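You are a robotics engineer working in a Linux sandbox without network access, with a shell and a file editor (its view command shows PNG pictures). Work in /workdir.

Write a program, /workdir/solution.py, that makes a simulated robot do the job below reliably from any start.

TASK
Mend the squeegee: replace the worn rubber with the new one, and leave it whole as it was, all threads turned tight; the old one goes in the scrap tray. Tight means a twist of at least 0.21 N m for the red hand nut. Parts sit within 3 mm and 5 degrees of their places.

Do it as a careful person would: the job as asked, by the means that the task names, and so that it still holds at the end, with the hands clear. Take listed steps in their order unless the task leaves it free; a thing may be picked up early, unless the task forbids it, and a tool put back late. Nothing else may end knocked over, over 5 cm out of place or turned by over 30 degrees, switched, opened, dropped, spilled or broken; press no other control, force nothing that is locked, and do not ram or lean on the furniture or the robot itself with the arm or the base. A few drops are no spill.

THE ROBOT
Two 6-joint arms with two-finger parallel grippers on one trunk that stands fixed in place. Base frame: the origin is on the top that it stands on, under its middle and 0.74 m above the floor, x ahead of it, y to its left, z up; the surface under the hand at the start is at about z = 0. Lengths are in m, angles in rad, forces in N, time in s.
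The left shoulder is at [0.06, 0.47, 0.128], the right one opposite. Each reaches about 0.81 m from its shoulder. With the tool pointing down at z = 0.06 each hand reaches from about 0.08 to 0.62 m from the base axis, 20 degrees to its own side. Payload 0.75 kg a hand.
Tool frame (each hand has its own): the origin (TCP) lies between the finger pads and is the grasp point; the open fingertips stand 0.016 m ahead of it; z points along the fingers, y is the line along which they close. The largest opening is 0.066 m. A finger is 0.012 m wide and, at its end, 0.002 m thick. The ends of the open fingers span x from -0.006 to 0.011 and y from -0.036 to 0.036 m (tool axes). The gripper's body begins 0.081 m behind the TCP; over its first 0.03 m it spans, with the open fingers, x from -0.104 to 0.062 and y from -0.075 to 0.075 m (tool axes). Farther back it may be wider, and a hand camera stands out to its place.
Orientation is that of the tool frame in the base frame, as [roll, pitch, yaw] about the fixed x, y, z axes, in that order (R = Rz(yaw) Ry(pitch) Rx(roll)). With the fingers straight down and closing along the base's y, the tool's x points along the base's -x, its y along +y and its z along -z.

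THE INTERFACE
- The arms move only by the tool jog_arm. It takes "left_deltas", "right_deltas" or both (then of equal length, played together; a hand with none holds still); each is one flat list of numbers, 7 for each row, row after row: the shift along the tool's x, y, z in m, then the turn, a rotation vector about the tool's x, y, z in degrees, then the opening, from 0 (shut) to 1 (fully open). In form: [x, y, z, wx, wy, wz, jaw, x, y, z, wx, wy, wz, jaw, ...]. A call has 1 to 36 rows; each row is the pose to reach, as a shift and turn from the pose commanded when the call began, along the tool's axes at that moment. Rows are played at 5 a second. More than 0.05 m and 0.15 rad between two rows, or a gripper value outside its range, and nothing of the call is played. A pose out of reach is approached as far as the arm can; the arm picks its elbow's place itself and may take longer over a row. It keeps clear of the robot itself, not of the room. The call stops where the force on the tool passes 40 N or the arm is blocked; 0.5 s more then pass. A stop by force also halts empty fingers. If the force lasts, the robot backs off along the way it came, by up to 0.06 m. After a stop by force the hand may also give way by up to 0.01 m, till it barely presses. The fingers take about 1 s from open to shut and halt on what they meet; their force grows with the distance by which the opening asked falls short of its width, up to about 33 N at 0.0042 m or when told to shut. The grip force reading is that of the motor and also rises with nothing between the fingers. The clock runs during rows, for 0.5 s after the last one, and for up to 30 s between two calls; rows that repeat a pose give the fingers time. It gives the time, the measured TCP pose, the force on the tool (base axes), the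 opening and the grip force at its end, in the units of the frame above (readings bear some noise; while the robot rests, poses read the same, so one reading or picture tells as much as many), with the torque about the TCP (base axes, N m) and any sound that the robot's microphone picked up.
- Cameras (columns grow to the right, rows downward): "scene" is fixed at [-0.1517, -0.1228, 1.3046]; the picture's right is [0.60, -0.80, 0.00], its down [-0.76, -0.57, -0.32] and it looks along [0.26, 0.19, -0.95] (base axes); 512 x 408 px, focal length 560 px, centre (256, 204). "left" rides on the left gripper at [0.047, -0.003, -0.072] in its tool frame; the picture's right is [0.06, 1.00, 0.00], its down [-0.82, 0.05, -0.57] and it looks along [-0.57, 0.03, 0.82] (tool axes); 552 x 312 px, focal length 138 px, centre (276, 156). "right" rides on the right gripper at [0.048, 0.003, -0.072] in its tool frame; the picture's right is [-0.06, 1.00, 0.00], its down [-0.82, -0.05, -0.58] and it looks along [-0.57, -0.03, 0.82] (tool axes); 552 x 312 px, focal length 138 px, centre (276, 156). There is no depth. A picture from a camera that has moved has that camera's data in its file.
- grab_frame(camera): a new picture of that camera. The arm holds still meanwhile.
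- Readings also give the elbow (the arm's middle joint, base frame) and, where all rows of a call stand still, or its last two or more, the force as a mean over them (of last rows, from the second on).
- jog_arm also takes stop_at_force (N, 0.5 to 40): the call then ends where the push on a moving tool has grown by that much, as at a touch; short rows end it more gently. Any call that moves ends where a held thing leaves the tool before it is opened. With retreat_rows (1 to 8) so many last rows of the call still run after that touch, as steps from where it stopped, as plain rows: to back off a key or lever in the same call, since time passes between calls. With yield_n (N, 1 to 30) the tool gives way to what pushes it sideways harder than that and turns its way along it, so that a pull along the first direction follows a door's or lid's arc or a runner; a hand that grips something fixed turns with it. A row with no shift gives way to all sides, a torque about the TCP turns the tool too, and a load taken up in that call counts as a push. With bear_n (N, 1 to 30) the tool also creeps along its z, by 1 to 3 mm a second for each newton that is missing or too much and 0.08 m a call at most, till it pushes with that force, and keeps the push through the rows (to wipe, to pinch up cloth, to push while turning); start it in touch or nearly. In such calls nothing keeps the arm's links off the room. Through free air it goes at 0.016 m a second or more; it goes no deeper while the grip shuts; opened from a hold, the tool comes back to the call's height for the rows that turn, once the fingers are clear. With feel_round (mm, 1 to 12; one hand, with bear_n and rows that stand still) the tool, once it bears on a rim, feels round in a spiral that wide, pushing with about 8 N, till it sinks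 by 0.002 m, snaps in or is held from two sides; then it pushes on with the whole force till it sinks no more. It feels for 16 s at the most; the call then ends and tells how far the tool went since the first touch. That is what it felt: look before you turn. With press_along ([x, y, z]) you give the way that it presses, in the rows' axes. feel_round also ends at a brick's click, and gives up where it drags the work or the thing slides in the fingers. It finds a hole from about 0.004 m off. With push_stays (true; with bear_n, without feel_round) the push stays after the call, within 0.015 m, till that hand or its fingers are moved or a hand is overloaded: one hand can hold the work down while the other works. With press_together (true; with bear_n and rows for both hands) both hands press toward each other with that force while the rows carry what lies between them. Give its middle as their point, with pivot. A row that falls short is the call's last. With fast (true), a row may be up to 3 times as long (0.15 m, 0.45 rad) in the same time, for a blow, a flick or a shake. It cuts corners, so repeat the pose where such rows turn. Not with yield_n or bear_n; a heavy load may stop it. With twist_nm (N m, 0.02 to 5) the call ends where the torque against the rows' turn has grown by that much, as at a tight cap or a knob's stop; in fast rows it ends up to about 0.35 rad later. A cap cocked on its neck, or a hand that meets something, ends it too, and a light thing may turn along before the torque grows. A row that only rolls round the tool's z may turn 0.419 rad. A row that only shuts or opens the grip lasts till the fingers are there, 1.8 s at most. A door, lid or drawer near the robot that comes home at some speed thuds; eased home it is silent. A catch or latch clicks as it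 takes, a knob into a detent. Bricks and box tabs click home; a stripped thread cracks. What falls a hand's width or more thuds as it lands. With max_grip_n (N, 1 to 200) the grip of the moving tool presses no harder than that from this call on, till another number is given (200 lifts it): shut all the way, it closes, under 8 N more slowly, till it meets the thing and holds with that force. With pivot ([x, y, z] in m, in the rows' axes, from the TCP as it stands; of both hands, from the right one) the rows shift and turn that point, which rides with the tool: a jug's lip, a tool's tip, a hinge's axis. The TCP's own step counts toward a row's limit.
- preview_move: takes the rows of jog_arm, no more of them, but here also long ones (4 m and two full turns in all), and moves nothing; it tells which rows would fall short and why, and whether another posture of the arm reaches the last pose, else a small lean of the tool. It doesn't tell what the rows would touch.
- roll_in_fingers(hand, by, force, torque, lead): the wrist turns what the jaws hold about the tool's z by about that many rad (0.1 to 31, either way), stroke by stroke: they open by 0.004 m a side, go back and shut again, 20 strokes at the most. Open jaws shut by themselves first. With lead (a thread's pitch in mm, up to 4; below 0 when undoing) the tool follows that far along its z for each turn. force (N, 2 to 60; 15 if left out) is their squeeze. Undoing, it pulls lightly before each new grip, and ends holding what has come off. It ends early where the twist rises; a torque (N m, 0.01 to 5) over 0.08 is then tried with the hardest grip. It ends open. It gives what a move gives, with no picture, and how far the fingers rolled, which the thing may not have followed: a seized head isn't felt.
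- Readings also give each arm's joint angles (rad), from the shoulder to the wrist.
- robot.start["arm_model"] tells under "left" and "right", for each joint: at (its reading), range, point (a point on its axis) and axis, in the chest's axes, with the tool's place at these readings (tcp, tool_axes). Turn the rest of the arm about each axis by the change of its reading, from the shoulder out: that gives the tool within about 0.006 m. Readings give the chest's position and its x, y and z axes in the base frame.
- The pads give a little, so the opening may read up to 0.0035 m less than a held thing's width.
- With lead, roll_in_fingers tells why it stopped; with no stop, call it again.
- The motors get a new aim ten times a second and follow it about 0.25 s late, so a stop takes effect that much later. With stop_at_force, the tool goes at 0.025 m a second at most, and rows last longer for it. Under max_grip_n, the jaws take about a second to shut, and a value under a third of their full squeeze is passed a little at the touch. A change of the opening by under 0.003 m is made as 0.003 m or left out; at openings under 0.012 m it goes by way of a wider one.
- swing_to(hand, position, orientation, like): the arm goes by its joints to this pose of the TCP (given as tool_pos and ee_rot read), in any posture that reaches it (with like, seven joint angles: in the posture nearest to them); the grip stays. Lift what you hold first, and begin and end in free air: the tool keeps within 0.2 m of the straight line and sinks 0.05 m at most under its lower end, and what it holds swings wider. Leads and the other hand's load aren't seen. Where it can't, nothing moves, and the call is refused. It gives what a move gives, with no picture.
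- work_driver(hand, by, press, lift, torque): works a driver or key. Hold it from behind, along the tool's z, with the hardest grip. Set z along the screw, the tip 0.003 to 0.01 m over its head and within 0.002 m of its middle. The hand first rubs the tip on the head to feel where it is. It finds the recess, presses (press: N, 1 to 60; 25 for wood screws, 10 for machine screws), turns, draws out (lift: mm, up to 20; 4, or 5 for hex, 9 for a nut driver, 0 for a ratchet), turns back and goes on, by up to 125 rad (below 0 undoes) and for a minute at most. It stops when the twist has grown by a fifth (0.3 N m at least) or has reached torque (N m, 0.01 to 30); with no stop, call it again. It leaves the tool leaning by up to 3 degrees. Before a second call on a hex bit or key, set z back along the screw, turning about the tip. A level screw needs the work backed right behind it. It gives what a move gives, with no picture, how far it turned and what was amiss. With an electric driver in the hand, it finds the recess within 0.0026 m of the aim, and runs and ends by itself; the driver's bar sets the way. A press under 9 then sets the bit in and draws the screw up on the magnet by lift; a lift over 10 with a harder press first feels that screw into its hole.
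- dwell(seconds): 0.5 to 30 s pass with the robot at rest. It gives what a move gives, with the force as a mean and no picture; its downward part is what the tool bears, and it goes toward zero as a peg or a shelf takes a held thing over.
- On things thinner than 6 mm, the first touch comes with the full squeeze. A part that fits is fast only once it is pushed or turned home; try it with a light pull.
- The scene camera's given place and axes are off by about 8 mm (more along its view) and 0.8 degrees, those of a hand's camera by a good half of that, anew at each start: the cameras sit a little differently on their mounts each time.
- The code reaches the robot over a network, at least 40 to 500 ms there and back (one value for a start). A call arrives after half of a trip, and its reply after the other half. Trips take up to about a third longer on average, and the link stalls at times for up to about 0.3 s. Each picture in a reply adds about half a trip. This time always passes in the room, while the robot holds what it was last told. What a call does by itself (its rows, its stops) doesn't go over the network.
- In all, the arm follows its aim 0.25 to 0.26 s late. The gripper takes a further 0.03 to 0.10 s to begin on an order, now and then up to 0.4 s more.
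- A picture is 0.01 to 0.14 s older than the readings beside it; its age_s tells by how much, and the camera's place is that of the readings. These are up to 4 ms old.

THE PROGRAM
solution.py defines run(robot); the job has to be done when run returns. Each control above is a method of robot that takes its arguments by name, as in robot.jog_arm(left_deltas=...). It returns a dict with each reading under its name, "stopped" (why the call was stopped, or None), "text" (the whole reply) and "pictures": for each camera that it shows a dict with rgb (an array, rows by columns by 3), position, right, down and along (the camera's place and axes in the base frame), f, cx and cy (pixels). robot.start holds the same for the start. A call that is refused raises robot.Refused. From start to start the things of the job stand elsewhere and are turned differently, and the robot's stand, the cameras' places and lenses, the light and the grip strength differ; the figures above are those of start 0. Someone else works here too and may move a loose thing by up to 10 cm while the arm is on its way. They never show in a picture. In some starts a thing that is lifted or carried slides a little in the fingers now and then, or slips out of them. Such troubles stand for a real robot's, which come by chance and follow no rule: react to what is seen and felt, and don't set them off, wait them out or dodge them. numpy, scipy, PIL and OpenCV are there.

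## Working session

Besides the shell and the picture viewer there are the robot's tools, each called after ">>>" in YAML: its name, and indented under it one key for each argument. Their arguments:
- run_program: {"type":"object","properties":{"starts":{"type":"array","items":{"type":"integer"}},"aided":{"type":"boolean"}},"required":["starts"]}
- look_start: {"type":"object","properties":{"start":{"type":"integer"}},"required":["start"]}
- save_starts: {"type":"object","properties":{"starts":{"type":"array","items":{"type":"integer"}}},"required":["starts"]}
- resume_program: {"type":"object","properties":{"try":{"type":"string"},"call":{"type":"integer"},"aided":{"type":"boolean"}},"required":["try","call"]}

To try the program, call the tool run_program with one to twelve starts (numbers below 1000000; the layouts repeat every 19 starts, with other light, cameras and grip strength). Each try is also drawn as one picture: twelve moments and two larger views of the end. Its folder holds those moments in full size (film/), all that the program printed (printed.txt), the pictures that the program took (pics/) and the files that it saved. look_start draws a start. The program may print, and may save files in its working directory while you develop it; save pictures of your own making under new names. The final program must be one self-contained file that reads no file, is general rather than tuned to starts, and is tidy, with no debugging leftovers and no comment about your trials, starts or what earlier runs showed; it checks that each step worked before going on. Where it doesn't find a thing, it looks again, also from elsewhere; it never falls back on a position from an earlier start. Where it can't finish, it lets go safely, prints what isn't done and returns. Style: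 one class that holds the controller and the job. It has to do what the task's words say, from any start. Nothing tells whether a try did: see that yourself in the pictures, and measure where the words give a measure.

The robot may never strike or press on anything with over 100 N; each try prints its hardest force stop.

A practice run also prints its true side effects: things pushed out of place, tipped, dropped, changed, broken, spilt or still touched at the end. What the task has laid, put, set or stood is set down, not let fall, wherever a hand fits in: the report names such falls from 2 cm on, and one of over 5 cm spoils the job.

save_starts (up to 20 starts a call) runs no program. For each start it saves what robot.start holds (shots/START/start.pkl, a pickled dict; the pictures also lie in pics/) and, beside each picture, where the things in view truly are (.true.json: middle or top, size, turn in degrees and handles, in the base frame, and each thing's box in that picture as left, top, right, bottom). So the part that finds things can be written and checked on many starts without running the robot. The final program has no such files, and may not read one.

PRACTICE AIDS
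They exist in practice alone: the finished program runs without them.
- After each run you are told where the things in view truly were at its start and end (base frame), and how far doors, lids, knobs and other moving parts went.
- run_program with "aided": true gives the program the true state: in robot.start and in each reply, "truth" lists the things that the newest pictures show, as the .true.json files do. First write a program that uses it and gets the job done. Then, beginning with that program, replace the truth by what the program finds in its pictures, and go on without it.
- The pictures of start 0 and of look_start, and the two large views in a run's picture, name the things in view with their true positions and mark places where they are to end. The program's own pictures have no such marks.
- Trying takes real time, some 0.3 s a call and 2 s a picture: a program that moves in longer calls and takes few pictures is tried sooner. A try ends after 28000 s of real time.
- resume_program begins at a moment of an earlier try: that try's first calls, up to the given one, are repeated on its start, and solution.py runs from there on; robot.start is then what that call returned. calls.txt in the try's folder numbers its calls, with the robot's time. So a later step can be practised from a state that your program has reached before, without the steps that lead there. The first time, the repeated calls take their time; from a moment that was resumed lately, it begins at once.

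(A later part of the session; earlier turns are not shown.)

```bash
cd /workdir && cat src/e_job.py
```

```text
    # Planning

    def room(self, points, name):
        """How far these points keep, seen from above, from the robot's posts and from all things but the named one."""
        gaps = [size(points[:, :2] - centre).min() - radius for centre, radius in POSTS]
        for other, T in [*self.at.items(), *self.booked.items()]:
            if other not in (name, self.held):
                local = apply(inv(T), points)[:, :2]
                gaps.append(size(local - np.clip(local, *BOUNDS[other][:, :2])).min())
        return min(gaps)

    def free_spot(self, name, arms):
        """The handiest place on the bare table that these arms reach."""
        here, (low, high) = self.place(name), BOUNDS[name]
        footprint = np.array(list(product(np.linspace(low[0], high[0], 3), np.linspace(low[1], high[1], 11), [0])))
        spots = []
        for x, y in product(np.arange(.1, FAR, .02), np.arange(-.44, .45, .02)):
            if all(.2 < size((x, y) - arm.foot) < .54 for arm in arms):
                for yaw in [0] if name in NUTS else np.radians([0, 30, -30, 60, -60, 90]):
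                    points = apply(flat(x, y, 0, yaw), footprint)
                    room = self.room(points, name)
                    if room > .03 and points[:, 0].max() < FAR:
                        cost = size((x, y) - here[:2, 3]) + .1 * abs(yaw) + 5 * max(0, .055 - room) + 3 * max(0, .16 - np.hypot(x, y))
                        spots.append((cost, x, y, 0, yaw))
        if not spots:
            raise RuntimeError(f'the table has no room for the {name}')
        return flat(*min(spots)[1:])

    def strain(self, arm, T):
        """How awkward a tool pose is for an arm."""
        try:
            angles = self.posture(arm, T)
            self.posture(arm, lifted(T, CRUISE - T[2, 3]))
        except RuntimeError:
            return np.inf
        body = apply(T, HAND_BODY)
        room = min(min(size(body[:, :2] - centre).min() - radius for centre, radius in POSTS),
                   (FAR + .03 + .6 * body[:, 2] - body[:, 0]).min())
        return (.1 * abs(angles[5]) + 20 * max(0, abs(angles[5]) - 2.8) + 4 * max(0, 1 - angles[2])
                + 40 * max(0, .04 - room) + 2 * size(T[:2, 2]))

    @staticmethod
    def likes(name, T):
        """The poses that come to the same for a thing, by its symmetry."""
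        if name in NUTS:
            return [turned(name, T, angle) for angle in np.arange(6) * 60 * DEG]
        return [T] if name == 'new rubber' else [T, turned(name, T)]

    def plan(self, name, goal):
        """The arm and the grasp (the tool's pose in the thing's frame) that serve best at both ends, if any does."""
        middle, tips = (np.zeros(3), .0057) if name in NUTS else (TIP, .002)
        best = (np.inf, None, None)
        for lean in np.radians([0, 12, -12, 22, -22]):
            if best[0] < .8 + 4 * abs(lean):
                break
            for arm, yaw in product(self.arms, np.radians(np.arange(0, 360, 45) if name in NUTS else [90, -90])):
                grasp = (downward(MARKS[name][1][0], 0, tips + .008 * abs(lean), yaw, lean) @ pose((-middle[0], 0, -TIP[2])))
                source = self.at[name] @ grasp
                reach = np.ptp(BOUNDS[name][:, 0]) / 2 + .005
                cost = self.strain(arm, source) + 50 * max(0, .015 - self.room(apply(source, TIP + [(0, reach, 0), (0, -reach, 0)]), name))
                if cost < best[0]:
                    cost += min(self.strain(arm, T @ grasp) for T in self.likes(name, goal))
                    best = min(best, (cost, arm, grasp), key=lambda option: option[0])
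        return best[1:]

    # Handling

    def height(self, name):
        """How far a part is above its place on the handle."""
        return (inv(self.at['handle'] @ SEATS[name]) @ self.place(name))[2, 3]

    def on_studs(self, name):
        if name not in self.at:
            return False
        seats = [SEATS[nut] for nut in NUTS] if name in NUTS else [SEATS[name]]
        return any(size(miss[:2]) < .004 and -.003 < miss[2] < .012 and size(miss[3:]) < 5 * DEG + np.pi / 5 * (name in NUTS)
                   for seat in seats for T in self.likes(name, self.at['handle'] @ seat) for miss in [gap(self.place(name), T)])

    def opening(self, name):
        return min(OPEN, np.ptp(BOUNDS[name][:, 0]) + .014)

    def close_on(self, name):
        self.jaws(0, max_grip_n=200)
        if not self.grips(name):
            self.jaws(self.opening(name))
            raise RuntimeError(f'the fingers missed the {name}')

    def take(self, name):
        """Lifts what the fingers have closed on; off the studs in short steps, watching that the handle stays down."""
        threaded, start = self.on_studs(name), self.tool()
        way = STUD_TOP + .004 - self.at[name][2, 3]
        self.at[name], self.held = inv(start) @ self.at[name], name
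        for k, height in enumerate(np.arange(.005, way + .005, .005) if threaded else ()):
            self.step(lifted(start, height))
            if k % 3 == 0 and self.match(self.snap(), {'handle': leeway(1, .5, 3, 2)}).places['handle'][2, 3] > .0025:
                self.sink(start)
                self.release()
                raise RuntimeError(f'the {name} sticks on the studs')
        self.rise()

    def release(self):
        name, T = self.held, self.place(self.held)
        self.at[name], self.held = T, None
        self.jaws(min(self.opening(name), .06))

    def pick(self, name, goal):
        """Takes a thing up so that it can be put at the goal. Tells False where no arm can do both."""
        for _ in range(4):
            if not self.on_studs(name):
                self.find(name)
            arm, grasp = self.plan(name, goal)
            if arm is None:
                return False
            self.use(arm)
            self.travel(self.at[name] @ grasp)
            self.jaws(OPEN)
            if self.still_there(name):
                self.jaws(self.opening(name))
                self.settle(lifted(self.at[name] @ grasp, .022), .0015)
                if self.still_there(name):
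                    break
        else:
            raise RuntimeError(f'the {name} is not where it seemed')
        if self.sink(self.at[name] @ grasp, stride=.005) > .003:
            raise RuntimeError(f'the fingers met something beside the {name}')
        self.look()
        self.settle(self.at[name] @ grasp, .0012)
        self.close_on(name)
        self.look({name: leeway(1.5, 1)})
        self.take(name)
        return True

    def still_there(self, name):
        result = self.look({name: leeway(2, 1)})
        return result.share[name] > .4 if self.on_studs(name) else result.sure[name] > .45

    def check_grasp(self):
        """Sees how the held thing sits in the fingers now."""
        view = self.snap()
        for scale in (1, 3):
            result = self.match(view, {self.held: SLIDE * scale, 'tray': leeway(2, 1)})
            if result.sure[self.held] > .45:
                self.adopt(result)
                return result
        raise RuntimeError(f'the {self.held} cannot be made out in the fingers')

    def put(self, base, seat, rim=0.0):
        """Sets the held thing down at a seat on the base, past studs or walls whose rim is this far above that seat."""
        name = self.held
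        seat = min(self.likes(name, seat), key=lambda T: self.strain(self.arm, self.at[base] @ T @ inv(self.at[name])))

        def goal():
            return self.at[base] @ seat @ inv(self.at[name])

        for k in range(7):
            self.travel(goal()) if k == 0 else self.step(lifted(goal(), rim + .012))
            if self.check_grasp().sure['tray'] < .4 and base == 'tray':
                self.find('tray')
                self.travel(goal())
            aside = flat(np.cos(2.4 * k) * MM, np.sin(2.4 * k) * MM, 0) if k > 1 else np.eye(4)
            self.settle(lifted(goal(), rim + .007), .0015)
            self.check_grasp()
            self.settle(lifted(aside @ goal(), rim + .004), .0008 if base == 'handle' else .002)
            if rim > .008:
                if self.sink(lifted(aside @ goal(), rim - .004)) > .002 or self.sink(lifted(goal(), .003), stride=.004) > .002:
                    continue
            if self.sink(aside @ goal(), depth=.003) < .002:
                break
            if base == 'cradle':
                raise RuntimeError(f'something lies under the {name}')
        else:
            raise RuntimeError(f'the {name} does not go into its place')
        self.release()
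        T = self.at[name]
        self.at[name] = flat(T[0, 3], T[1, 3], (self.at[base] @ seat)[2, 3], heading(T))

    def lay(self, spot):
        self.put('cradle', inv(self.at['cradle']) @ spot)
        self.rise()

    def bring(self, name, base, seat, rim):
        """Takes a thing to its seat; by way of the table if it has to change hands."""
        if not self.pick(name, self.at[base] @ seat):
            spot = self.free_spot(name, self.arms)
            if self.pick(name, spot):
                self.lay(spot)
            if not self.pick(name, self.at[base] @ seat):
                raise RuntimeError(f'the {name} is out of reach')
        self.put(base, seat, rim)

    # The nuts

    def clasp(self, nut, wrist):
        """Winds the wrist to this angle with the fingers open, and grips a nut on its stud squarely."""
        if size(gap(self.tool(), self.at[nut])[:2]) > .01 or self.tool()[2, 3] > CRUISE - .01:
            self.use(self.nearest_arm(self.at[nut][:3, 3]))
            self.travel(self.facing(self.at[nut][:3, 3], CRUISE))
        self.jaws(self.opening(nut))
        self.roll(wrist)
        self.see_nut(nut)
        goal = downward(*self.at[nut][:3, 3] + (0, 0, .018), heading(self.tool()))
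        if self.tool()[2, 3] > goal[2, 3] + .008:
            self.settle(lifted(goal, .015), .0015)
            self.sink(goal, stride=.005)
            self.see_nut(nut)
            goal[:3, 3] = self.at[nut][:3, 3] + (0, 0, .018)
        self.settle(goal)
        self.close_on(nut)

    def see_nut(self, nut):
        if self.look({nut: leeway(1, z=1.5)}).share[nut] < .4 or not self.on_studs(nut):
            self.lost[nut] = self.at.pop(nut)
            raise RuntimeError(f'the {nut} is not on its stud')
        return self.height(nut)

    def unscrew(self, nut):
        """Turns a nut till it is through its thread and lifts it off."""
        to_go = THREAD - self.height(nut) + PITCH / 3
        for _ in range(14):
            self.clasp(nut, -WRIST)
            to_go += PITCH * self.roll(WRIST, PITCH) / (2 * np.pi)
            if self.see_nut(nut) > THREAD - .0015 and to_go < 0:
                return self.take(nut)
        raise RuntimeError(f'the {nut} does not come off')

    def screw(self, nut):
        """Runs a nut down its stud and tightens it."""
        drags = [.15]
        for _ in range(16):
            self.clasp(nut, WRIST)
            height = self.height(nut)
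            if height > THREAD - .002:
                self.sink(self.tool(), depth=.003, stride=.0015)
            pace = .4 if height > 2 * PITCH else .1
            for wrist in (-WRIST,) if pace > .1 else (0, -WRIST):
                self.roll(wrist, PITCH, pace, twist_nm=.15)
                if self.now['stopped'] or self.reading('moment')[2] > np.median(drags) + .2:
                    twist = self.tighten(np.median(drags))
                    if twist > 1.2 * TIGHT:
                        self.jaws(self.opening(nut))
                        if self.see_nut(nut) < .0015:
                            return
                        self.unscrew(nut)
                        raise RuntimeError(f'the {nut} jammed above the bar')
                else:
                    drags.append(self.reading('moment')[2])
        raise RuntimeError(f'the {nut} does not get tight')

    def tighten(self, drag):
        """Turns on in small steps while the twist grows. Gives the twist reached, beyond the wrist's own drag."""
        twists = [0]
        while twists[-1] < 1.7 * TIGHT and len(twists) < 16 and self.joints()[5] > -WRIST - .05:
            self.roll(self.joints()[5] - .05)
            twists.append(self.reading('moment')[2] - drag)
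        return max(twists)

    # The job

    def survey(self):
        for arm in self.arms:
            self.use(arm)
            self.calibrate()
            self.find_squeegee()
        self.find('new rubber', flat(.25, -.3))
        self.find('tray', flat(.25, .3))
        self.booked['clamp bar'] = self.free_spot('clamp bar', [self.nearest_arm(self.at['handle'][:3, 3])])

    def take_off(self, name):
        """Takes a nut or the bar off the studs and sets it aside."""
        if name in self.lost:
            self.find(name)
            if self.at[name][2, 3] < .002 and self.room(self.at[name][None, :3, 3], name) > .03:
                return
        spot = self.free_spot(name, [self.nearest_arm(self.at[name][:3, 3])])
        if name in NUTS and self.on_studs(name):
            self.unscrew(name)
        elif not self.pick(name, spot):
            raise RuntimeError(f'the {name} is out of reach')
        self.lay(spot)
        self.booked.pop(name, None)

    def scrap(self, name):
        seat = flat(-MARKS[name][1][0], 0, TRAY_FLOOR)
        self.bring(name, 'tray', seat, BOUNDS['tray'][1, 2] - TRAY_FLOOR)
        self.rise()

    def put_on(self, name):
        """Puts a part on the studs; a nut is then screwed tight."""
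        if not self.on_studs(name):
            seat = lifted(SEATS[name], THREAD - .0003) if name in NUTS else SEATS[name]
            self.bring(name, 'handle', seat, STUD_TOP - seat[2, 3])
        if name in NUTS:
            self.screw(name)
        self.rise()
        result = self.look({name: leeway(1.5, 1, 1.5, 1)})
        if result.share[name] < .4 or not self.on_studs(name) or self.height(name) > .002:
            self.lost[name] = self.at.pop(name)
            raise RuntimeError(f'the {name} does not sit in its place')

    def let_go(self):
        """Gets the hand free and clear, setting down what it holds."""
        if self.held:
            name = self.held
            spot = self.free_spot(name, [self.arm])
            goal = min((T @ inv(self.at[name]) for T in self.likes(name, spot)), key=lambda T: self.strain(self.arm, T))
            self.travel(goal)
            self.sink(goal, depth=.01, stride=.003)
            self.release()
            self.lost[name] = self.at.pop(name)
        elif self.arm.jaw == 0:
            self.jaws(min(OPEN, self.reading('width') + .012))
        self.rise()

    def persist(self, step, *names):
        """Does a step, and begins it anew when it goes wrong. Tells whether it got done."""
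        for _ in range(6):
            try:
                self.let_go()
                step(*names)
                return True
            except (RuntimeError, self.robot.Refused) as trouble:
                print(f'{step.__name__.replace("_", " ")} {" ".join(names)}: {trouble}')
        return False

    def withdraw(self):
        self.park()

    def mend(self):
        steps = [(self.survey,), *[(self.take_off, name) for name in (*NUTS, 'clamp bar')], (self.scrap, 'worn rubber'),
                 *[(self.put_on, name) for name in ('new rubber', 'clamp bar', *NUTS)]]
        while steps and self.persist(*steps[0]):
            steps.pop(0)
        self.persist(self.withdraw)
        undone = [' '.join([step.__name__.replace('_', ' '), *names]) for step, *names in steps]
        print('Not done: ' + ', '.join(undone) + '.' if undone else 'The squeegee is mended.')


def run(robot):
    Mender(robot).mend()
```

```bash
cd /workdir && cat dev.py replay.py; ls runs; ls tries 2>/dev/null | tail
```

```text
import pickle, time, traceback, sys, os
import mend
from mend import *
np.set_printoptions(suppress=True,linewidth=200,precision=1)
TRUE={'new rubber':'new rubber','worn rubber':'worn rubber','clamp bar':'clamp bar','left nut':'red hand nut','right nut':'red hand nut','tray':'scrap tray','handle':'squeegee handle'}
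def draw(view,e,sc=2):
    im=cv2.resize(view['rgb'].clip(0,255).astype(np.uint8)[:,:,::-1],None,fx=sc,fy=sc,interpolation=cv2.INTER_CUBIC)
    if e is not None:
        for u,g in zip(e['pixel'],e['good']): cv2.circle(im,tuple(((u*sc-.5)*8).astype(int)),10,(0,255,0) if g else (255,0,255),-1,cv2.LINE_AA,3)
    return im
def show(g): return '%s %s'%((g[:3]*1000).round(1),np.degrees(g[3:]).round(1))
class Proxy:
    def __init__(s,r): s.r=r; s.start=r.start; s.Refused=r.Refused; s.n=0; s.truth=None
    def jog_arm(s,**k):
        s.n+=1; o=s.r.jog_arm(**k)
        if o['stopped']: print('  #%d STOP'%s.n,o['stopped'][:110])
        for l in o['text'].split('\n'):
            if 'sound' in l or 'heard' in l or 'microph' in l: print('  #%d'%s.n,l)
        return o
    def grab_frame(s,**k):
        s.n+=1; o=s.r.grab_frame(**k); s.truth=o.get('truth'); return o
class Dev(Mender):
    def __init__(s,robot):
        super().__init__(Proxy(robot)); s.k=0; s.log=[]
    def state(s): return {k:v for k,v in s.__dict__.items() if k not in('robot','log')}
    def snap(s):
        v=super().snap(); s.k+=1; s.j=0; s.view=v
        st=s.state(); st['now']={k:x for k,x in st['now'].items() if k not in('pictures','truth')}; st['view']=dict(v,rgb=v['rgb'].astype(np.uint8),blind=None); st['truth']=s.robot.truth; st['n']=s.robot.n
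        st['arms']=[SimpleNamespace(**dict(a.__dict__,blind=None if a.blind is None else np.packbits(a.blind>.5))) for a in s.arms]; st['arm']=s.arms.index(s.arm); st['chest']=s.robot.start['chest position']
        pickle.dump(st,open('s%03d.pkl'%s.k,'wb'))
        return v
    def match(s,view,loose,guesses=()):
        r=super().match(view,loose,guesses); s.j+=1
        who=sys._getframe(1).f_code.co_name; who=sys._getframe(2).f_code.co_name if who=='look' else who
        print('  #%d v%03d.%d %s %s %s'%(s.robot.n,s.k,s.j,s.arm.name[0],who,show(r.found['error']) if r.found else None),' '.join('%s %.2f/%.2f'%(n[:4]+n[-1],r.share[n],r.sure[n]) for n in r.share if r.share[n] or n in loose))
        return r
    def fit_mount(s,*a):
        r=super().fit_mount(*a); print('mount',r,(s.arm.mount[:3,3]*1000)); return r
    def sink(s,goal,*a,**k):
        r=super().sink(goal,*a,**k); print('  #%d sink left %.1f'%(s.robot.n,r*1000),show(gap(s.tool(),goal)),s.reading('ft_force')); return r
    def tighten(s,drag):
        n=s.robot.n; r=super().tighten(drag); print('  #%d TIGHTEN drag %.2f twist %.2f last %.2f steps %d'%(s.robot.n,drag,r,s.reading('moment')[2]-drag,s.robot.n-n)); return r
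    def see_nut(s,nut):
        r=super().see_nut(nut); print('    height %.1f'%(r*1000),s.reading('moment')[2]); return r
    def plan(s,name,goal):
        a,g=super().plan(name,goal); print('  plan',name,a and (a.name,np.degrees(heading(g)).round(),np.degrees(np.arcsin(g[2,0])).round())); return a,g
    def find(s,name,*a):
        super().find(name,*a); s.tell(name)
    def tell(s,name):
        if name not in s.at: return
        T=s.place(name); c=apply(T,BOUNDS[name].mean(0)); tr=[t for t in s.robot.truth or [] if t['name']==TRUE[name] and 'centre' in t]
        t=min(tr,key=lambda t:size(c-t['centre'])) if tr else None
        print('  AT',name,c*1000,np.degrees(heading(T)).round(),t and ('true',t['centre'],t['yaw'],t['tilt']))
    def persist(s,step,*names):
        def wrapped(*n):
            print('#%d t=%.0f STEP'%(s.robot.n,s.now['t']),step.__name__,*n)
            try: step(*n)
            except Exception as e:
                print('  #%d t=%.0f FAIL'%(s.robot.n,s.now['t']),[f.name for f in traceback.extract_tb(e.__traceback__)][1:]); raise
            for x in n: s.tell(x)
        wrapped.__name__='TROUBLE '+step.__name__
        return super().persist(wrapped,*names)
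def run(robot):
    out=sys.stdout; f=open('dev.txt','w',buffering=1); sys.stdout=f
    try: Dev(robot).mend()
    finally:
        sys.stdout=out; f.close()
        for l in open('dev.txt'):
            if l.startswith(('TROUBLE','Not done','The sq')) or 'TIGHTEN' in l: print(l.strip()[:150])
import sys,glob; sys.path.insert(0,'/workdir')
from dev import *
def load(run,k):
    d=glob.glob('/workdir/runs/%s*'%run)[0] if '/' not in run else run
    st=pickle.load(open('%s/s%03d.pkl'%(d,k),'rb')); m=Mender.__new__(Mender); m.__dict__.update(st)
    for a in m.arms:
        if a.blind is not None: a.blind=np.unpackbits(a.blind).reshape(312,552).astype(np.float32)
    m.arm=m.arms[m.arm]; m.robot=SimpleNamespace(start={'chest position':st['chest']})
    m.view=dict(m.view,rgb=m.view['rgb'].astype(np.float32),blind=m.arm.blind); m.snap=lambda:m.view
    return m
def sheet(ims,out,cols=2,labels=None):
    ims=list(ims)
    for i,l in zip(ims,labels or []): cv2.putText(i,l,(4,i.shape[0]-6),0,.55,(255,0,255),1,cv2.LINE_AA)
    while len(ims)%cols: ims.append(ims[0]*0)
    cv2.imwrite(out,np.vstack([np.hstack(ims[i:i+cols]) for i in range(0,len(ims),cols)]))
if __name__=='__main__':
    ims=[];labels=[]; sc=float(sys.argv[1]); cols=int(sys.argv[2])
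    for a in sys.argv[3:]:
        run,k,*name=a.split(':'); m=load(run,int(k)); g={}
        if name and name[0]=='raw': ims.append(draw(m.view,None,sc)); labels.append(a); continue
        if name:
            n=[x for x in SHAPES if x.startswith(name[0])][0]; c=search(m.view,n,0); print(n,[(T[:2,3]*1000,np.degrees(heading(T)).round()) for T in c]); g={n:c[0]} if c else {}
        r=m.match(m.view,({m.held:SLIDE} if m.held else {})|{n:leeway(4,3) for n in g},g); print(a,m.n,{n:(round(float(r.share[n]),2),round(float(r.sure[n]),2)) for n in r.share if r.share[n]})
        ims.append(draw(m.view,r.found,sc)); labels.append(a)
    sheet(ims,'/workdir/tmp/v.png',cols,labels)
002_start0
003_start0
004_start0
004_start1
004_start2
004_start3
004_start4
004_start5
004_start6
004_start7
005_start0
006_start0
006_start4
007_start4
008_start4
009_start0
010_start0
011_start0
012_start0
013_start0
014_start0
015_start0
016_start0
```

View /workdir/start0/pics/000_scene.png

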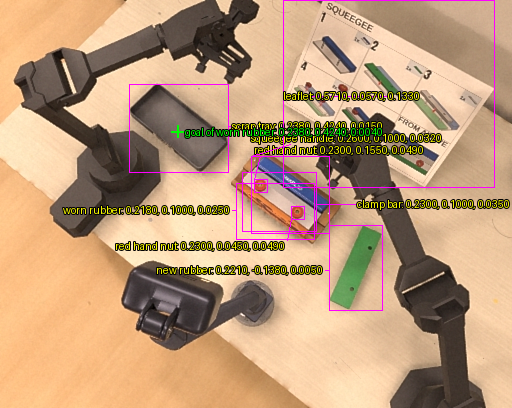

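```bash
cd /workdir && cat runs/016_start0/dev.txt | cut -c1-210 | head -150; ls runs/016_start0 | head -20
```

```text
#0 t=0 STEP survey
mount True [ 49.3  -3.6 -84.6]
  #8 v001.1 l find_squeegee [-3.9  1.7  1.4] [ 0.1 -0.5  0. ] crade 0.47/0.08 hande 0.46/0.23 wornr 0.58/0.43 clamr 0.52/0.00 leftt 0.14/0.05 right 0.03/0.00
  #8 v001.2 l find_squeegee [-1.  -0.6 -1. ] [0.1 0.1 0.1] crade 0.09/0.06 hande 0.35/0.00 wornr 0.02/0.00
  #8 v001.3 l find_squeegee [-4.7  1.5  1.6] [ 0.1 -0.6 -0. ] crade 0.58/0.00 hande 0.83/0.08 wornr 0.82/0.17 clamr 0.73/0.00 right 0.16/0.00
  #8 v001.4 l find_squeegee [-1.6  1.3 -0.3] [-0.  -0.  -0.1] crade 0.01/0.00 hande 0.71/0.00 clamr 0.03/0.00
  #10 v002.1 l find_squeegee [-8.8  1.6 -4.4] [ 1.5 -2.4 -1. ] crade 0.95/0.94 hande 0.87/0.86 wornr 0.92/0.82 clamr 0.88/0.00 leftt 0.89/0.88 right 0.89/0.88
  #10 v002.2 l find_squeegee [-0.4  6.6 -0.4] [ 0.  -0.3 -1.3] crade 0.42/0.38 hande 0.76/0.43
  #12 v003.1 l find_squeegee [-5.7 -2.4  1.9] [-0.3 -1.1 -0.3] crade 0.95/0.94 hande 0.82/0.78 wornr 0.89/0.00 clamr 0.92/0.80 leftt 0.92/0.92 right 0.87/0.86
  #14 v004.1 l find_squeegee [-0.3 -0.4 -0. ] [-0.2  0.  -0. ] crade 0.96/0.95 hande 0.70/0.65 wornr 0.92/0.89 clamr 0.89/0.83 leftt 0.92/0.91 right 0.91/0.89
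  #16 v005.1 l find_squeegee [-0.4 -0.  -0. ] [ 0.1  0.1 -0.1] crade 0.95/0.92 hande 0.96/0.92 wornr 0.92/0.82 clamr 0.93/0.89 leftt 0.89/0.87 right 0.89/0.88
mount True [ 46.7  -0.8 -68.5]
  #25 v006.1 r find_squeegee [ 0.7  1.8 -4.6] [-0.9  0.8  0. ] crade 0.94/0.93 hande 0.75/0.69 wornr 0.81/0.71 clamr 0.72/0.60 leftt 0.71/0.71 right 0.88/0.86
  #25 v006.2 r find_squeegee [ 0.2  0.2 -0.6] [-0.1 -0.1 -0.1] wornr 0.16/0.00 clamr 0.11/0.00 leftt 0.09/0.09 right 0.19/0.00
  #27 v007.1 r find_squeegee [ 4.5 -0.4 -1.5] [-0.2  0.9 -0.1] crade 0.95/0.94 hande 0.86/0.83 wornr 0.85/0.55 clamr 0.88/0.71 leftt 0.89/0.86 right 0.86/0.80
  #29 v008.1 r find_squeegee [ 1.  -0.3 -0.3] [-0.1  0.2 -0.1] crade 0.86/0.77 hande 0.86/0.33 wornr 0.89/0.67 clamr 0.85/0.00 leftt 0.76/0.75 right 0.88/0.86
  #31 v009.1 r find_squeegee [0.8 0.4 0.3] [-0.  -0.1  0. ] crade 0.93/0.92 hande 0.55/0.55 wornr 0.78/0.76 clamr 0.69/0.00 leftt 0.89/0.82 right 0.88/0.86
  #33 v010.1 r identify [ 0.9 -0.3  0.8] [0.1 0.1 0. ] new r 0.53/0.00
  #33 v010.2 r identify [ 0.6 -0.3  0.8] [0.1 0.1 0. ] new r 0.53/0.00
  #33 v010.3 r identify [ 1.3 -0.2 -0.2] [-0.1 -0.  -0. ] new r 0.28/0.09
  #33 v010.4 r identify [-0.6 -0.5 -0.4] [-0.1 -0.1 -0. ] new r 0.31/0.12
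  #35 v011.1 r identify [ 0.6 -0.2  1.6] [0.1 0.1 0. ] crade 0.56/0.00 new r 0.80/0.62
  #35 v011.2 r identify [ 0.6 -0.2  1.7] [0.1 0.2 0. ] crade 0.56/0.00 new r 0.95/0.93
  AT new rubber [ 201.1 -135.8    4.5] -78.0 ('true', [0.221, -0.138, 0.005], -168.0, 0)
  #38 v012.1 l identify [-0.9  1.3 -0.6] [ 0.3 -0.2 -0.1] crade 0.93/0.89 hande 0.64/0.33 wornr 0.86/0.78 clamr 0.78/0.75 leftt 0.71/0.67 trayy 0.14/0.08
  #38 v012.2 l identify [-0.8  1.2 -0.6] [ 0.2 -0.1 -0.1] crade 0.86/0.86 hande 0.64/0.33 wornr 0.56/0.00 clamr 0.48/0.18 leftt 0.69/0.60 trayy 0.14/0.12
  #40 v013.1 l identify [-0.2  1.2 -0.4] [ 0.4 -0.2  0.1] crade 0.92/0.89 hande 0.76/0.33 wornr 0.89/0.75 clamr 0.80/0.00 leftt 0.89/0.88 trayy 0.22/0.18
  #40 v013.2 l identify [-0.1  1.3 -0.4] [ 0.4 -0.1  0.1] crade 0.92/0.89 hande 0.76/0.33 wornr 0.89/0.75 clamr 0.80/0.00 leftt 0.89/0.88 trayy 0.38/0.10
  #40 v013.3 l identify [-0.1  1.1 -0.5] [ 0.3 -0.2  0.1] crade 0.85/0.82 hande 0.76/0.33 wornr 0.81/0.00 clamr 0.61/0.00 leftt 0.88/0.86 trayy 0.17/0.15
  #42 v014.1 l identify [ 0.4  1.  -0. ] [ 0.2 -0.2  0.1] crade 0.94/0.94 hande 0.88/0.71 wornr 0.88/0.71 clamr 0.85/0.75 leftt 0.89/0.88 trayy 0.24/0.13
  #44 v015.1 l identify [-1.7  2.8 -0.6] [ 0.7 -0.3  0.1] crade 0.96/0.96 hande 0.89/0.86 clamr 0.89/0.00 right 0.67/0.50 new r 0.87/0.80 trayy 0.21/0.21
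  #46 v016.1 l identify [-0.2  0.   0.5] [-0.2 -0.1 -0. ] crade 0.92/0.89 hande 0.54/0.45 wornr 0.90/0.78 clamr 0.33/0.00 leftt 0.89/0.86 right 0.84/0.83 new r 0.92/0.83 trayy 0.24/0.18
  #48 v017.1 l identify [-0.2  0.4  0.7] [-0.2 -0.1  0.4] crade 0.95/0.90 hande 0.89/0.85 wornr 0.90/0.60 clamr 0.90/0.75 right 0.85/0.79 new r 0.91/0.85 trayy 0.00/0.00
  #51 v018.1 r identify [-0.4 -0.2  0.8] [-0.1  0.1 -0. ] crade 0.95/0.95 hande 0.79/0.69 wornr 0.79/0.60 clamr 0.75/0.60 leftt 0.76/0.75 right 0.88/0.86 new r 0.96/0.91 trayy 0.37/0.20
  #53 v019.1 r identify [-0.1 -1.1  0.1] [-0.2  0.1 -0. ] crade 0.61/0.39 hande 0.86/0.60 wornr 0.83/0.67 clamr 0.60/0.33 leftt 0.69/0.50 right 0.76/0.75 new r 0.96/0.93 trayy 0.22/0.00
  #53 v019.2 r identify [-0.1 -1.2  0.1] [-0.2  0.1 -0.1] crade 0.61/0.39 hande 0.86/0.60 wornr 0.83/0.67 clamr 0.60/0.33 leftt 0.69/0.50 right 0.76/0.75 new r 0.95/0.89 trayy 0.53/0.24
  #55 v020.1 r identify [-0.2 -0.3  1.2] [0.1 0.1 0.1] crade 0.83/0.82 hande 0.33/0.33 new r 0.97/0.93 trayy 0.18/0.03
  #57 t=111 FAIL ['survey', 'find', 'find']
TROUBLE survey : the tray is nowhere to be seen
#57 t=111 STEP survey
mount True [ 49.3  -3.6 -84.6]
  #65 v022.1 l find_squeegee [-0.  -1.  -0.2] [-0.  -0.1  0.3] crade 0.95/0.90 hande 0.91/0.85 wornr 0.90/0.67 clamr 0.91/0.75 right 0.88/0.87 new r 0.65/0.59
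  #65 v022.2 l find_squeegee [-0.1 -1.4  0.6] [-0.3 -0.   0. ] crade 0.17/0.07 hande 0.23/0.18 wornr 0.14/0.11 clamr 0.09/0.05 right 0.26/0.06 new r 0.02/0.00
  #65 v022.3 l find_squeegee [ 1.4  0.  -0.2] [-0.1 -0.2  0.3] crade 0.56/0.10 hande 0.77/0.00 wornr 0.86/0.20 clamr 0.77/0.00 right 0.39/0.21 new r 0.08/0.00
  #65 v022.4 l find_squeegee [ 0.1 -0.1  0.1] [-0. -0. -0.] crade 0.03/0.00 hande 0.14/0.08 wornr 0.20/0.17 clamr 0.11/0.00 leftt 0.05/0.00 right 0.20/0.06
  #67 v023.1 l find_squeegee [-0.2  0.5  0.2] [-0.2 -0.1 -0.1] crade 0.95/0.94 hande 0.85/0.83 wornr 0.91/0.33 clamr 0.92/0.82 leftt 0.92/0.92 right 0.85/0.82 new r 0.87/0.75
  #69 v024.1 l find_squeegee [-0.5  0.3 -0.3] [-0.4 -0.1 -0.1] crade 0.96/0.95 hande 0.70/0.63 wornr 0.94/0.89 clamr 0.89/0.83 leftt 0.92/0.91 right 0.92/0.89 new r 0.77/0.00
  #71 v025.1 l find_squeegee [-0.5 -0.1 -0. ] [ 0.1  0.  -0. ] crade 0.95/0.93 hande 0.95/0.88 wornr 0.93/0.78 clamr 0.92/0.88 leftt 0.92/0.92 right 0.88/0.86 new r 0.92/0.75
mount True [ 46.7  -0.7 -68.4]
  #80 v026.1 r find_squeegee [-0.2 -0.2  0.4] [-0.1  0.2  0.1] crade 0.93/0.91 hande 0.74/0.62 wornr 0.81/0.71 clamr 0.78/0.60 leftt 0.71/0.71 right 0.88/0.86 new r 0.95/0.91
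  #80 v026.2 r find_squeegee [ 0.7 -0.9  0.9] [-0.3 -0.1  0.1] crade 0.29/0.00 hande 0.13/0.00 wornr 0.33/0.29 clamr 0.25/0.14 leftt 0.26/0.11 right 0.27/0.24 new r 0.48/0.00
  #82 v027.1 r find_squeegee [-0.1  0.2 -0.6] [-0.   0.1 -0. ] crade 0.96/0.96 hande 0.82/0.82 wornr 0.78/0.36 clamr 0.88/0.71 leftt 0.88/0.83 right 0.88/0.87 new r 0.92/0.91
  #84 v028.1 r find_squeegee [ 0.4 -0.4 -0.4] [-0.  -0.  -0.1] crade 0.89/0.82 hande 0.88/0.00 wornr 0.87/0.56 clamr 0.85/0.00 leftt 0.67/0.67 right 0.89/0.88 new r 0.94/0.93
  #86 v029.1 r find_squeegee [-0.1  1.   0.1] [-0.  -0.2 -0. ] crade 0.95/0.95 hande 0.57/0.53 wornr 0.82/0.80 clamr 0.64/0.00 leftt 0.83/0.75 right 0.88/0.86 new r 0.94/0.68
  #88 v030.1 r identify [ 0.8 -0.6  0.3] [-0.  -0.1 -0.1] crade 0.94/0.93 hande 0.59/0.57 wornr 0.89/0.87 clamr 0.81/0.75 leftt 0.75/0.75 right 0.86/0.86 new r 0.98/0.96
  AT new rubber [ 201.6 -134.3    4.5] -78.0 ('true', [0.221, -0.138, 0.005], -168.0, 0)
  #91 v031.1 l identify [-0.3  1.1 -0.6] [ 0.3 -0.1 -0. ] crade 0.93/0.89 hande 0.60/0.33 wornr 0.88/0.85 clamr 0.78/0.75 leftt 0.73/0.71 trayy 0.15/0.14
  #91 v031.2 l identify [-0.2  0.9 -0.6] [ 0.2 -0.1 -0. ] crade 0.87/0.87 hande 0.60/0.33 wornr 0.60/0.00 clamr 0.50/0.20 leftt 0.71/0.67 trayy 0.14/0.12
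  #93 v032.1 l identify [ 0.6  1.  -0.3] [ 0.3 -0.2  0.1] crade 0.93/0.89 hande 0.71/0.71 wornr 0.88/0.71 clamr 0.80/0.00 leftt 0.89/0.88 trayy 0.22/0.16
  #93 v032.2 l identify [ 0.7  1.1 -0.3] [ 0.3 -0.1  0.1] crade 0.93/0.89 hande 0.71/0.71 wornr 0.88/0.71 clamr 0.80/0.00 leftt 0.89/0.88 trayy 0.33/0.00
  #93 v032.3 l identify [ 0.7  1.  -0.4] [ 0.3 -0.2  0.1] crade 0.88/0.87 hande 0.71/0.71 wornr 0.80/0.00 clamr 0.61/0.00 leftt 0.89/0.87 trayy 0.18/0.14
  #95 v033.1 l identify [ 0.4  0.8 -0.3] [ 0.2 -0.1  0.1] crade 0.94/0.94 hande 0.88/0.71 wornr 0.89/0.71 clamr 0.85/0.75 leftt 0.89/0.88 trayy 0.25/0.09
  #97 v034.1 l identify [-0.9  1.2 -0.8] [ 0.8 -0.2  0.1] crade 0.96/0.96 hande 0.90/0.83 wornr 0.33/0.00 clamr 0.89/0.00 leftt 0.50/0.50 right 0.71/0.60 new r 0.87/0.80 trayy 0.28/0.28
  #99 v035.1 l identify [0.5 0.8 0.6] [-0.1 -0.2  0.1] crade 0.95/0.94 hande 0.55/0.45 wornr 0.90/0.78 clamr 0.33/0.00 leftt 0.89/0.86 right 0.84/0.83 new r 0.92/0.83 trayy 0.32/0.19
  #101 v036.1 l identify [-0.4  0.3  0.3] [-0.  -0.   0.3] crade 0.95/0.90 hande 0.89/0.85 wornr 0.90/0.60 clamr 0.91/0.75 right 0.84/0.79 new r 0.91/0.85 trayy 0.00/0.00
  #104 v037.1 r identify [-0.5 -0.   0.2] [0.1 0.1 0.1] crade 0.94/0.93 hande 0.79/0.69 wornr 0.78/0.60 clamr 0.71/0.60 leftt 0.75/0.71 right 0.88/0.86 new r 0.96/0.91 trayy 0.61/0.55
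  AT tray [221.2 436.1  15. ] 176.0 ('true', [0.238, 0.424, 0.015], -93.0, 0)
#104 t=204 STEP take_off left nut
  #109 v038.1 l see_nut [-0.6 -0.5 -0.1] [ 0.  -0.2 -0.2] crade 0.94/0.92 hande 0.66/0.61 wornr 0.92/0.67 clamr 0.95/0.75 leftt 0.93/0.92 right 0.87/0.81
    height -0.3 0.14
  #114 sink left 0.0 [0.9 0.3 0. ] [ 0.2 -0.4  0.1] [1.3, -1.6, 3.5]
  #115 v039.1 l see_nut [-0.6 -0.3 -0.3] [-0.   0.  -0.1] crade 0.93/0.90 hande 0.57/0.53 wornr 0.89/0.67 clamr 0.95/0.67 leftt 0.94/0.93 right 0.85/0.82
    height -0.2 -0.08
  #118 v040.1 l see_nut [-0.2 -0.2  0.1] [ 0.1 -0.  -0. ] crade 0.91/0.33 hande 0.94/0.00 wornr 0.88/0.71 clamr 0.91/0.75 leftt 0.90/0.81 trayy 0.77/0.61
    height 0.7 -0.14
  #121 v041.1 l see_nut [-0.1 -0.  -0.2] [ 0.  0. -0.] crade 0.93/0.91 hande 0.60/0.54 wornr 0.95/0.71 clamr 0.95/0.67 leftt 0.94/0.93 right 0.89/0.88
    height 0.8 0.08
  #127 v042.1 l see_nut [-0.4  0.2  0.1] [ 0.  -0.  -0.1] crade 0.92/0.50 hande 0.95/0.00 wornr 0.91/0.71 clamr 0.91/0.75 leftt 0.92/0.88 trayy 0.84/0.76
    height 1.8 -0.12
  #130 v043.1 l see_nut [-0.1 -0.  -0.2] [-0.  0. -0.] crade 0.93/0.90 hande 0.53/0.46 wornr 0.91/0.67 clamr 0.94/0.67 leftt 0.94/0.93 right 0.90/0.88
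    height 2.0 0.06
  #133 v044.1 l see_nut [ 0.  -0.   0.1] [ 0. -0. -0.] crade 0.92/0.50 hande 0.95/0.00 wornr 0.91/0.71 clamr 0.91/0.75 leftt 0.92/0.88 trayy 0.85/0.78
    height 3.1 -0.15
  #136 v045.1 l see_nut [ 0.1 -0.2 -0.2] [-0.   0.  -0.1] crade 0.93/0.91 hande 0.51/0.44 wornr 0.92/0.67 clamr 0.96/0.67 leftt 0.94/0.94 right 0.91/0.91
    height 3.1 0.1
  #139 v046.1 l see_nut [-0.5 -0.  -0.1] [ 0. -0. -0.] crade 0.92/0.60 hande 0.95/0.00 wornr 0.86/0.71 clamr 0.91/0.75 leftt 0.92/0.88 trayy 0.85/0.78
    height 4.0 -0.15
  #142 v047.1 l see_nut [-0.  -0.2 -0.2] [0. 0. 0.] crade 0.93/0.90 hande 0.54/0.48 wornr 0.92/0.71 clamr 0.94/0.60 leftt 0.91/0.88 right 0.85/0.80
    height 4.1 0.04
  #148 v048.1 l see_nut [-0.1  0.1 -0.1] [ 0.  -0.  -0.1] crade 0.92/0.67 hande 0.95/0.00 wornr 0.89/0.71 clamr 0.91/0.78 leftt 0.92/0.88 trayy 0.82/0.78
    height 5.1 -0.22
  #151 v049.1 l see_nut [-0.1 -0.1 -0.2] [ 0.  0. -0.] crade 0.93/0.91 hande 0.52/0.45 wornr 0.92/0.71 clamr 0.96/0.60 leftt 0.92/0.89 right 0.92/0.92
    height 5.2 0.07
  #154 v050.1 l see_nut [ 0.1  0.1 -0.1] [ 0. -0. -0.] crade 0.92/0.67 hande 0.95/0.00 wornr 0.89/0.71 clamr 0.91/0.80 leftt 0.92/0.88 trayy 0.87/0.82
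    height 6.3 -0.15
  #157 v051.1 l see_nut [ 0.  -0.1 -0.1] [-0.  0.  0.] crade 0.93/0.91 hande 0.54/0.47 wornr 0.94/0.71 clamr 0.96/0.67 leftt 0.94/0.93 right 0.89/0.88
    height 6.3 0.08
  #160 v052.1 l see_nut [-0.3 -0.1 -0.1] [-0. -0. -0.] crade 0.92/0.67 hande 0.94/0.00 wornr 0.89/0.71 clamr 0.92/0.80 leftt 0.92/0.88 trayy 0.87/0.82
    height 7.0 -0.09
  #162 v053.1 l take [0.5 0.  0.1] [-0. -0. -0.] crade 0.93/0.67 hande 0.94/0.00 wornr 0.91/0.71 clamr 0.90/0.33 leftt 0.92/0.88 trayy 0.84/0.75
  #167 v054.1 l check_grasp [ 0.8  1.  -0.1] [ 0.  -0.1 -0.2] crade 0.91/0.67 wornr 0.50/0.00 leftt 0.92/0.88 trayy 0.81/0.67
  #170 v055.1 l check_grasp [ 0.1  0.  -0.2] [ 0. -0.  0.] crade 0.83/0.00 leftt 0.92/0.88 new r 0.17/0.00 trayy 0.76/0.71
  #174 sink left 0.8 [ 1.2 -2.3  0.8] [-0.3 -0.2 -0.5] [2.6, -3.0, 9.6]
  AT left nut [321.3 277.6   8. ] 179.0 ('true', [0.34, 0.273, 0.015], -115.0, 0)
#176 t=346 STEP take_off right nut
  #180 v056.1 l see_nut [-0.3 -0.2  0.6] [-0.1  0.  -0. ] crade 0.96/0.95 hande 0.83/0.79 wornr 0.90/0.75 clamr 0.90/0.86 right 0.92/0.89 new r 0.91/0.90
    height -0.6 0.07
  #185 sink left -2.0 [ 0.4  1.7 -2. ] [0.1 0.  0.4] [-0.8, 3.0, 1.9]
  #186 v057.1 l see_nut [-0.8 -0.7 -0.2] [-0. -0. -0.] crade 0.94/0.92 hande 0.78/0.69 wornr 0.90/0.78 clamr 0.91/0.88 right 0.92/0.90 new r 0.79/0.60 trayy 0.38/0.33
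    height -0.5 -0.01
  #192 v058.1 l see_nut [ 0.7 -0.  -0.1] [-0.  0.  0.] crade 0.89/0.86 hande 0.74/0.54 wornr 0.86/0.86 clamr 0.93/0.75 right 0.92/0.88 trayy 0.58/0.50
    height -0.1 -0.07
  #195 v059.1 l see_nut [-0.5  0.  -0.4] [-0.1  0.1 -0. ] crade 0.90/0.85 hande 0.78/0.71 wornr 0.89/0.75 clamr 0.92/0.88 right 0.92/0.89 new r 0.89/0.88 trayy 0.50/0.50
    height 0.2 0.05
  #201 v060.1 l see_nut [ 0.4 -0.3  0.3] [ 0. -0.  0.] crade 0.89/0.82 hande 0.71/0.54 wornr 0.88/0.86 clamr 0.93/0.75 right 0.92/0.88 trayy 0.74/0.61
    height 1.2 -0.19
  #204 v061.1 l see_nut [-0.6 -0.4 -0.1] [-0.1  0.1 -0. ] crade 0.91/0.87 hande 0.76/0.67 wornr 0.91/0.75 clamr 0.92/0.88 right 0.92/0.89 new r 0.86/0.83
    height 1.4 0.09
  #209 v062.1 l see_nut [ 0.1 -0.2  0. ] [0.  0.  0.1] crade 0.91/0.86 hande 0.76/0.76 wornr 0.88/0.86 clamr 0.93/0.75 right 0.91/0.87 trayy 0.69/0.50
    height 2.4 -0.17
  #212 v063.1 l see_nut [-0.3  0.   0. ] [-0.   0.1 -0. ] crade 0.91/0.88 hande 0.77/0.70 wornr 0.90/0.78 clamr 0.91/0.88 right 0.92/0.90 new r 0.88/0.87
    height 2.6 0.08
  #221 v064.1 l see_nut [-0.  -0.5  0. ] [-0. -0.  0.] crade 0.90/0.84 hande 0.80/0.77 wornr 0.86/0.79 clamr 0.93/0.75 right 0.92/0.88 trayy 0.67/0.47
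    height 3.6 -0.17
  #224 v065.1 l see_nut [-0.2  0.1  0. ] [-0.  0. -0.] crade 0.94/0.93 hande 0.78/0.71 wornr 0.90/0.78 clamr 0.92/0.88 right 0.94/0.94 new r 0.86/0.83
    height 3.9 0.05
  #230 v066.1 l see_nut [-0.2 -0.1  0.1] [ 0.  -0.   0.1] crade 0.91/0.86 hande 0.79/0.78 wornr 0.88/0.86 clamr 0.93/0.75 right 0.91/0.87 trayy 0.64/0.41
    height 4.8 -0.16
  #233 v067.1 l see_nut [-0.2 -0.1 -0.1] [-0.  0. -0.] crade 0.95/0.94 hande 0.68/0.57 wornr 0.90/0.78 clamr 0.92/0.88 right 0.93/0.91 new r 0.87/0.86
    height 5.1 0.06
  #236 v068.1 l see_nut [-0.2 -0.1  0.1] [ 0.  -0.1  0.1] crade 0.90/0.84 hande 0.83/0.77 wornr 0.88/0.86 clamr 0.92/0.75 right 0.91/0.86 trayy 0.77/0.65
    height 6.0 -0.08
  #239 v069.1 l see_nut [-0.1 -0.3  0.1] [0. 0. 0.] crade 0.95/0.94 hande 0.72/0.61 wornr 0.90/0.78 clamr 0.92/0.88 right 0.94/0.94 new r 0.88/0.88
    height 6.2 0.09
  #247 v070.1 l see_nut [ 0.2 -0.3 -0. ] [-0. -0. -0.] crade 0.89/0.82 hande 0.79/0.76 wornr 0.86/0.71 clamr 0.92/0.75 right 0.92/0.87 trayy 0.71/0.62
    height 7.3 -0.12
  #249 v071.1 l take [0.2 0.  0.3] [ 0. -0.  0.] crade 0.93/0.91 hande 0.85/0.67 wornr 0.86/0.77 clamr 0.92/0.75 right 0.92/0.88 trayy 0.77/0.67
  #254 v072.1 l check_grasp [-0.5 -0.9  1.3] [-0.2 -0.1  0.1] crade 0.96/0.95 hande 0.54/0.54 wornr 0.82/0.78 clamr 0.73/0.00 right 0.92/0.88 new r 0.46/0.10 trayy 0.00/0.00
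  #257 v073.1 l check_grasp [-1.6 -0.9  0.7] [-0.2  0.  -0. ] crade 0.95/0.94 hande 0.50/0.00 wornr 0.88/0.00 clamr 0.85/0.71 right 0.92/0.88 new r 0.61/0.00 trayy 0.00/0.00
  #262 sink left -0.5 [-0.3 -0.2 -0.5] [-0.1 -0.2  0.1] [0.6, -0.4, 6.6]
  AT right nut [139.8 -60.2   8. ] -180.0 ('true', [0.159, -0.065, 0.015], -122.0, 0)
#264 t=500 STEP take_off clamp bar
  plan clamp bar ('left', np.float64(-90.0), np.float64(-0.0))
  #267 v074.1 l still_there [-0.2  0.2 -0. ] [ 0.1  0.1 -0. ] crade 0.94/0.89 hande 0.95/0.83 wornr 0.94/0.71 clamr 0.96/0.83 right 0.88/0.88 new r 0.95/0.88
  #271 v075.1 l still_there [-0.4 -0.3 -0.2] [0. 0. 0.] crade 0.93/0.83 hande 0.64/0.59 wornr 0.92/0.71 clamr 0.96/0.86 right 0.64/0.50 new r 0.93/0.00
  #275 sink left -0.2 [-0.4  0.1 -0.2] [0.1 0.2 0.3] [-0.3, -2.1, 3.7]
  #276 v076.1 l pick [-0.3 -0.2 -0. ] [ 0.   0.  -0.1] crade 0.92/0.86 hande 0.69/0.62 wornr 0.88/0.75 clamr 0.96/0.88 new r 0.93/0.00
  #278 v077.1 l pick [-0.1 -0.1  0.1] [-0. -0. -0.] crade 0.92/0.78 hande 0.63/0.57 wornr 0.85/0.50 clamr 0.91/0.89 new r 0.90/0.00
  #280 v078.1 l take [-0.  -0.1  0. ] [-0.  0. -0.] crade 0.91/0.75 hande 0.74/0.70 wornr 0.88/0.33 clamr 0.90/0.90 new r 0.90/0.00
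  #284 v079.1 l take [-0.3  0.   0.4] [ 0.1 -0.  -0. ] crade 0.92/0.75 hande 0.94/0.60 wornr 0.47/0.47 clamr 0.86/0.74 new r 0.90/0.00
calls.txt
dev.txt
film
film.png
pics
printed.txt
s001.pkl
s002.pkl
s003.pkl
s004.pkl
s005.pkl
s006.pkl
s007.pkl
s008.pkl
s009.pkl
s010.pkl
s011.pkl
s012.pkl
s013.pkl
s014.pkl
```

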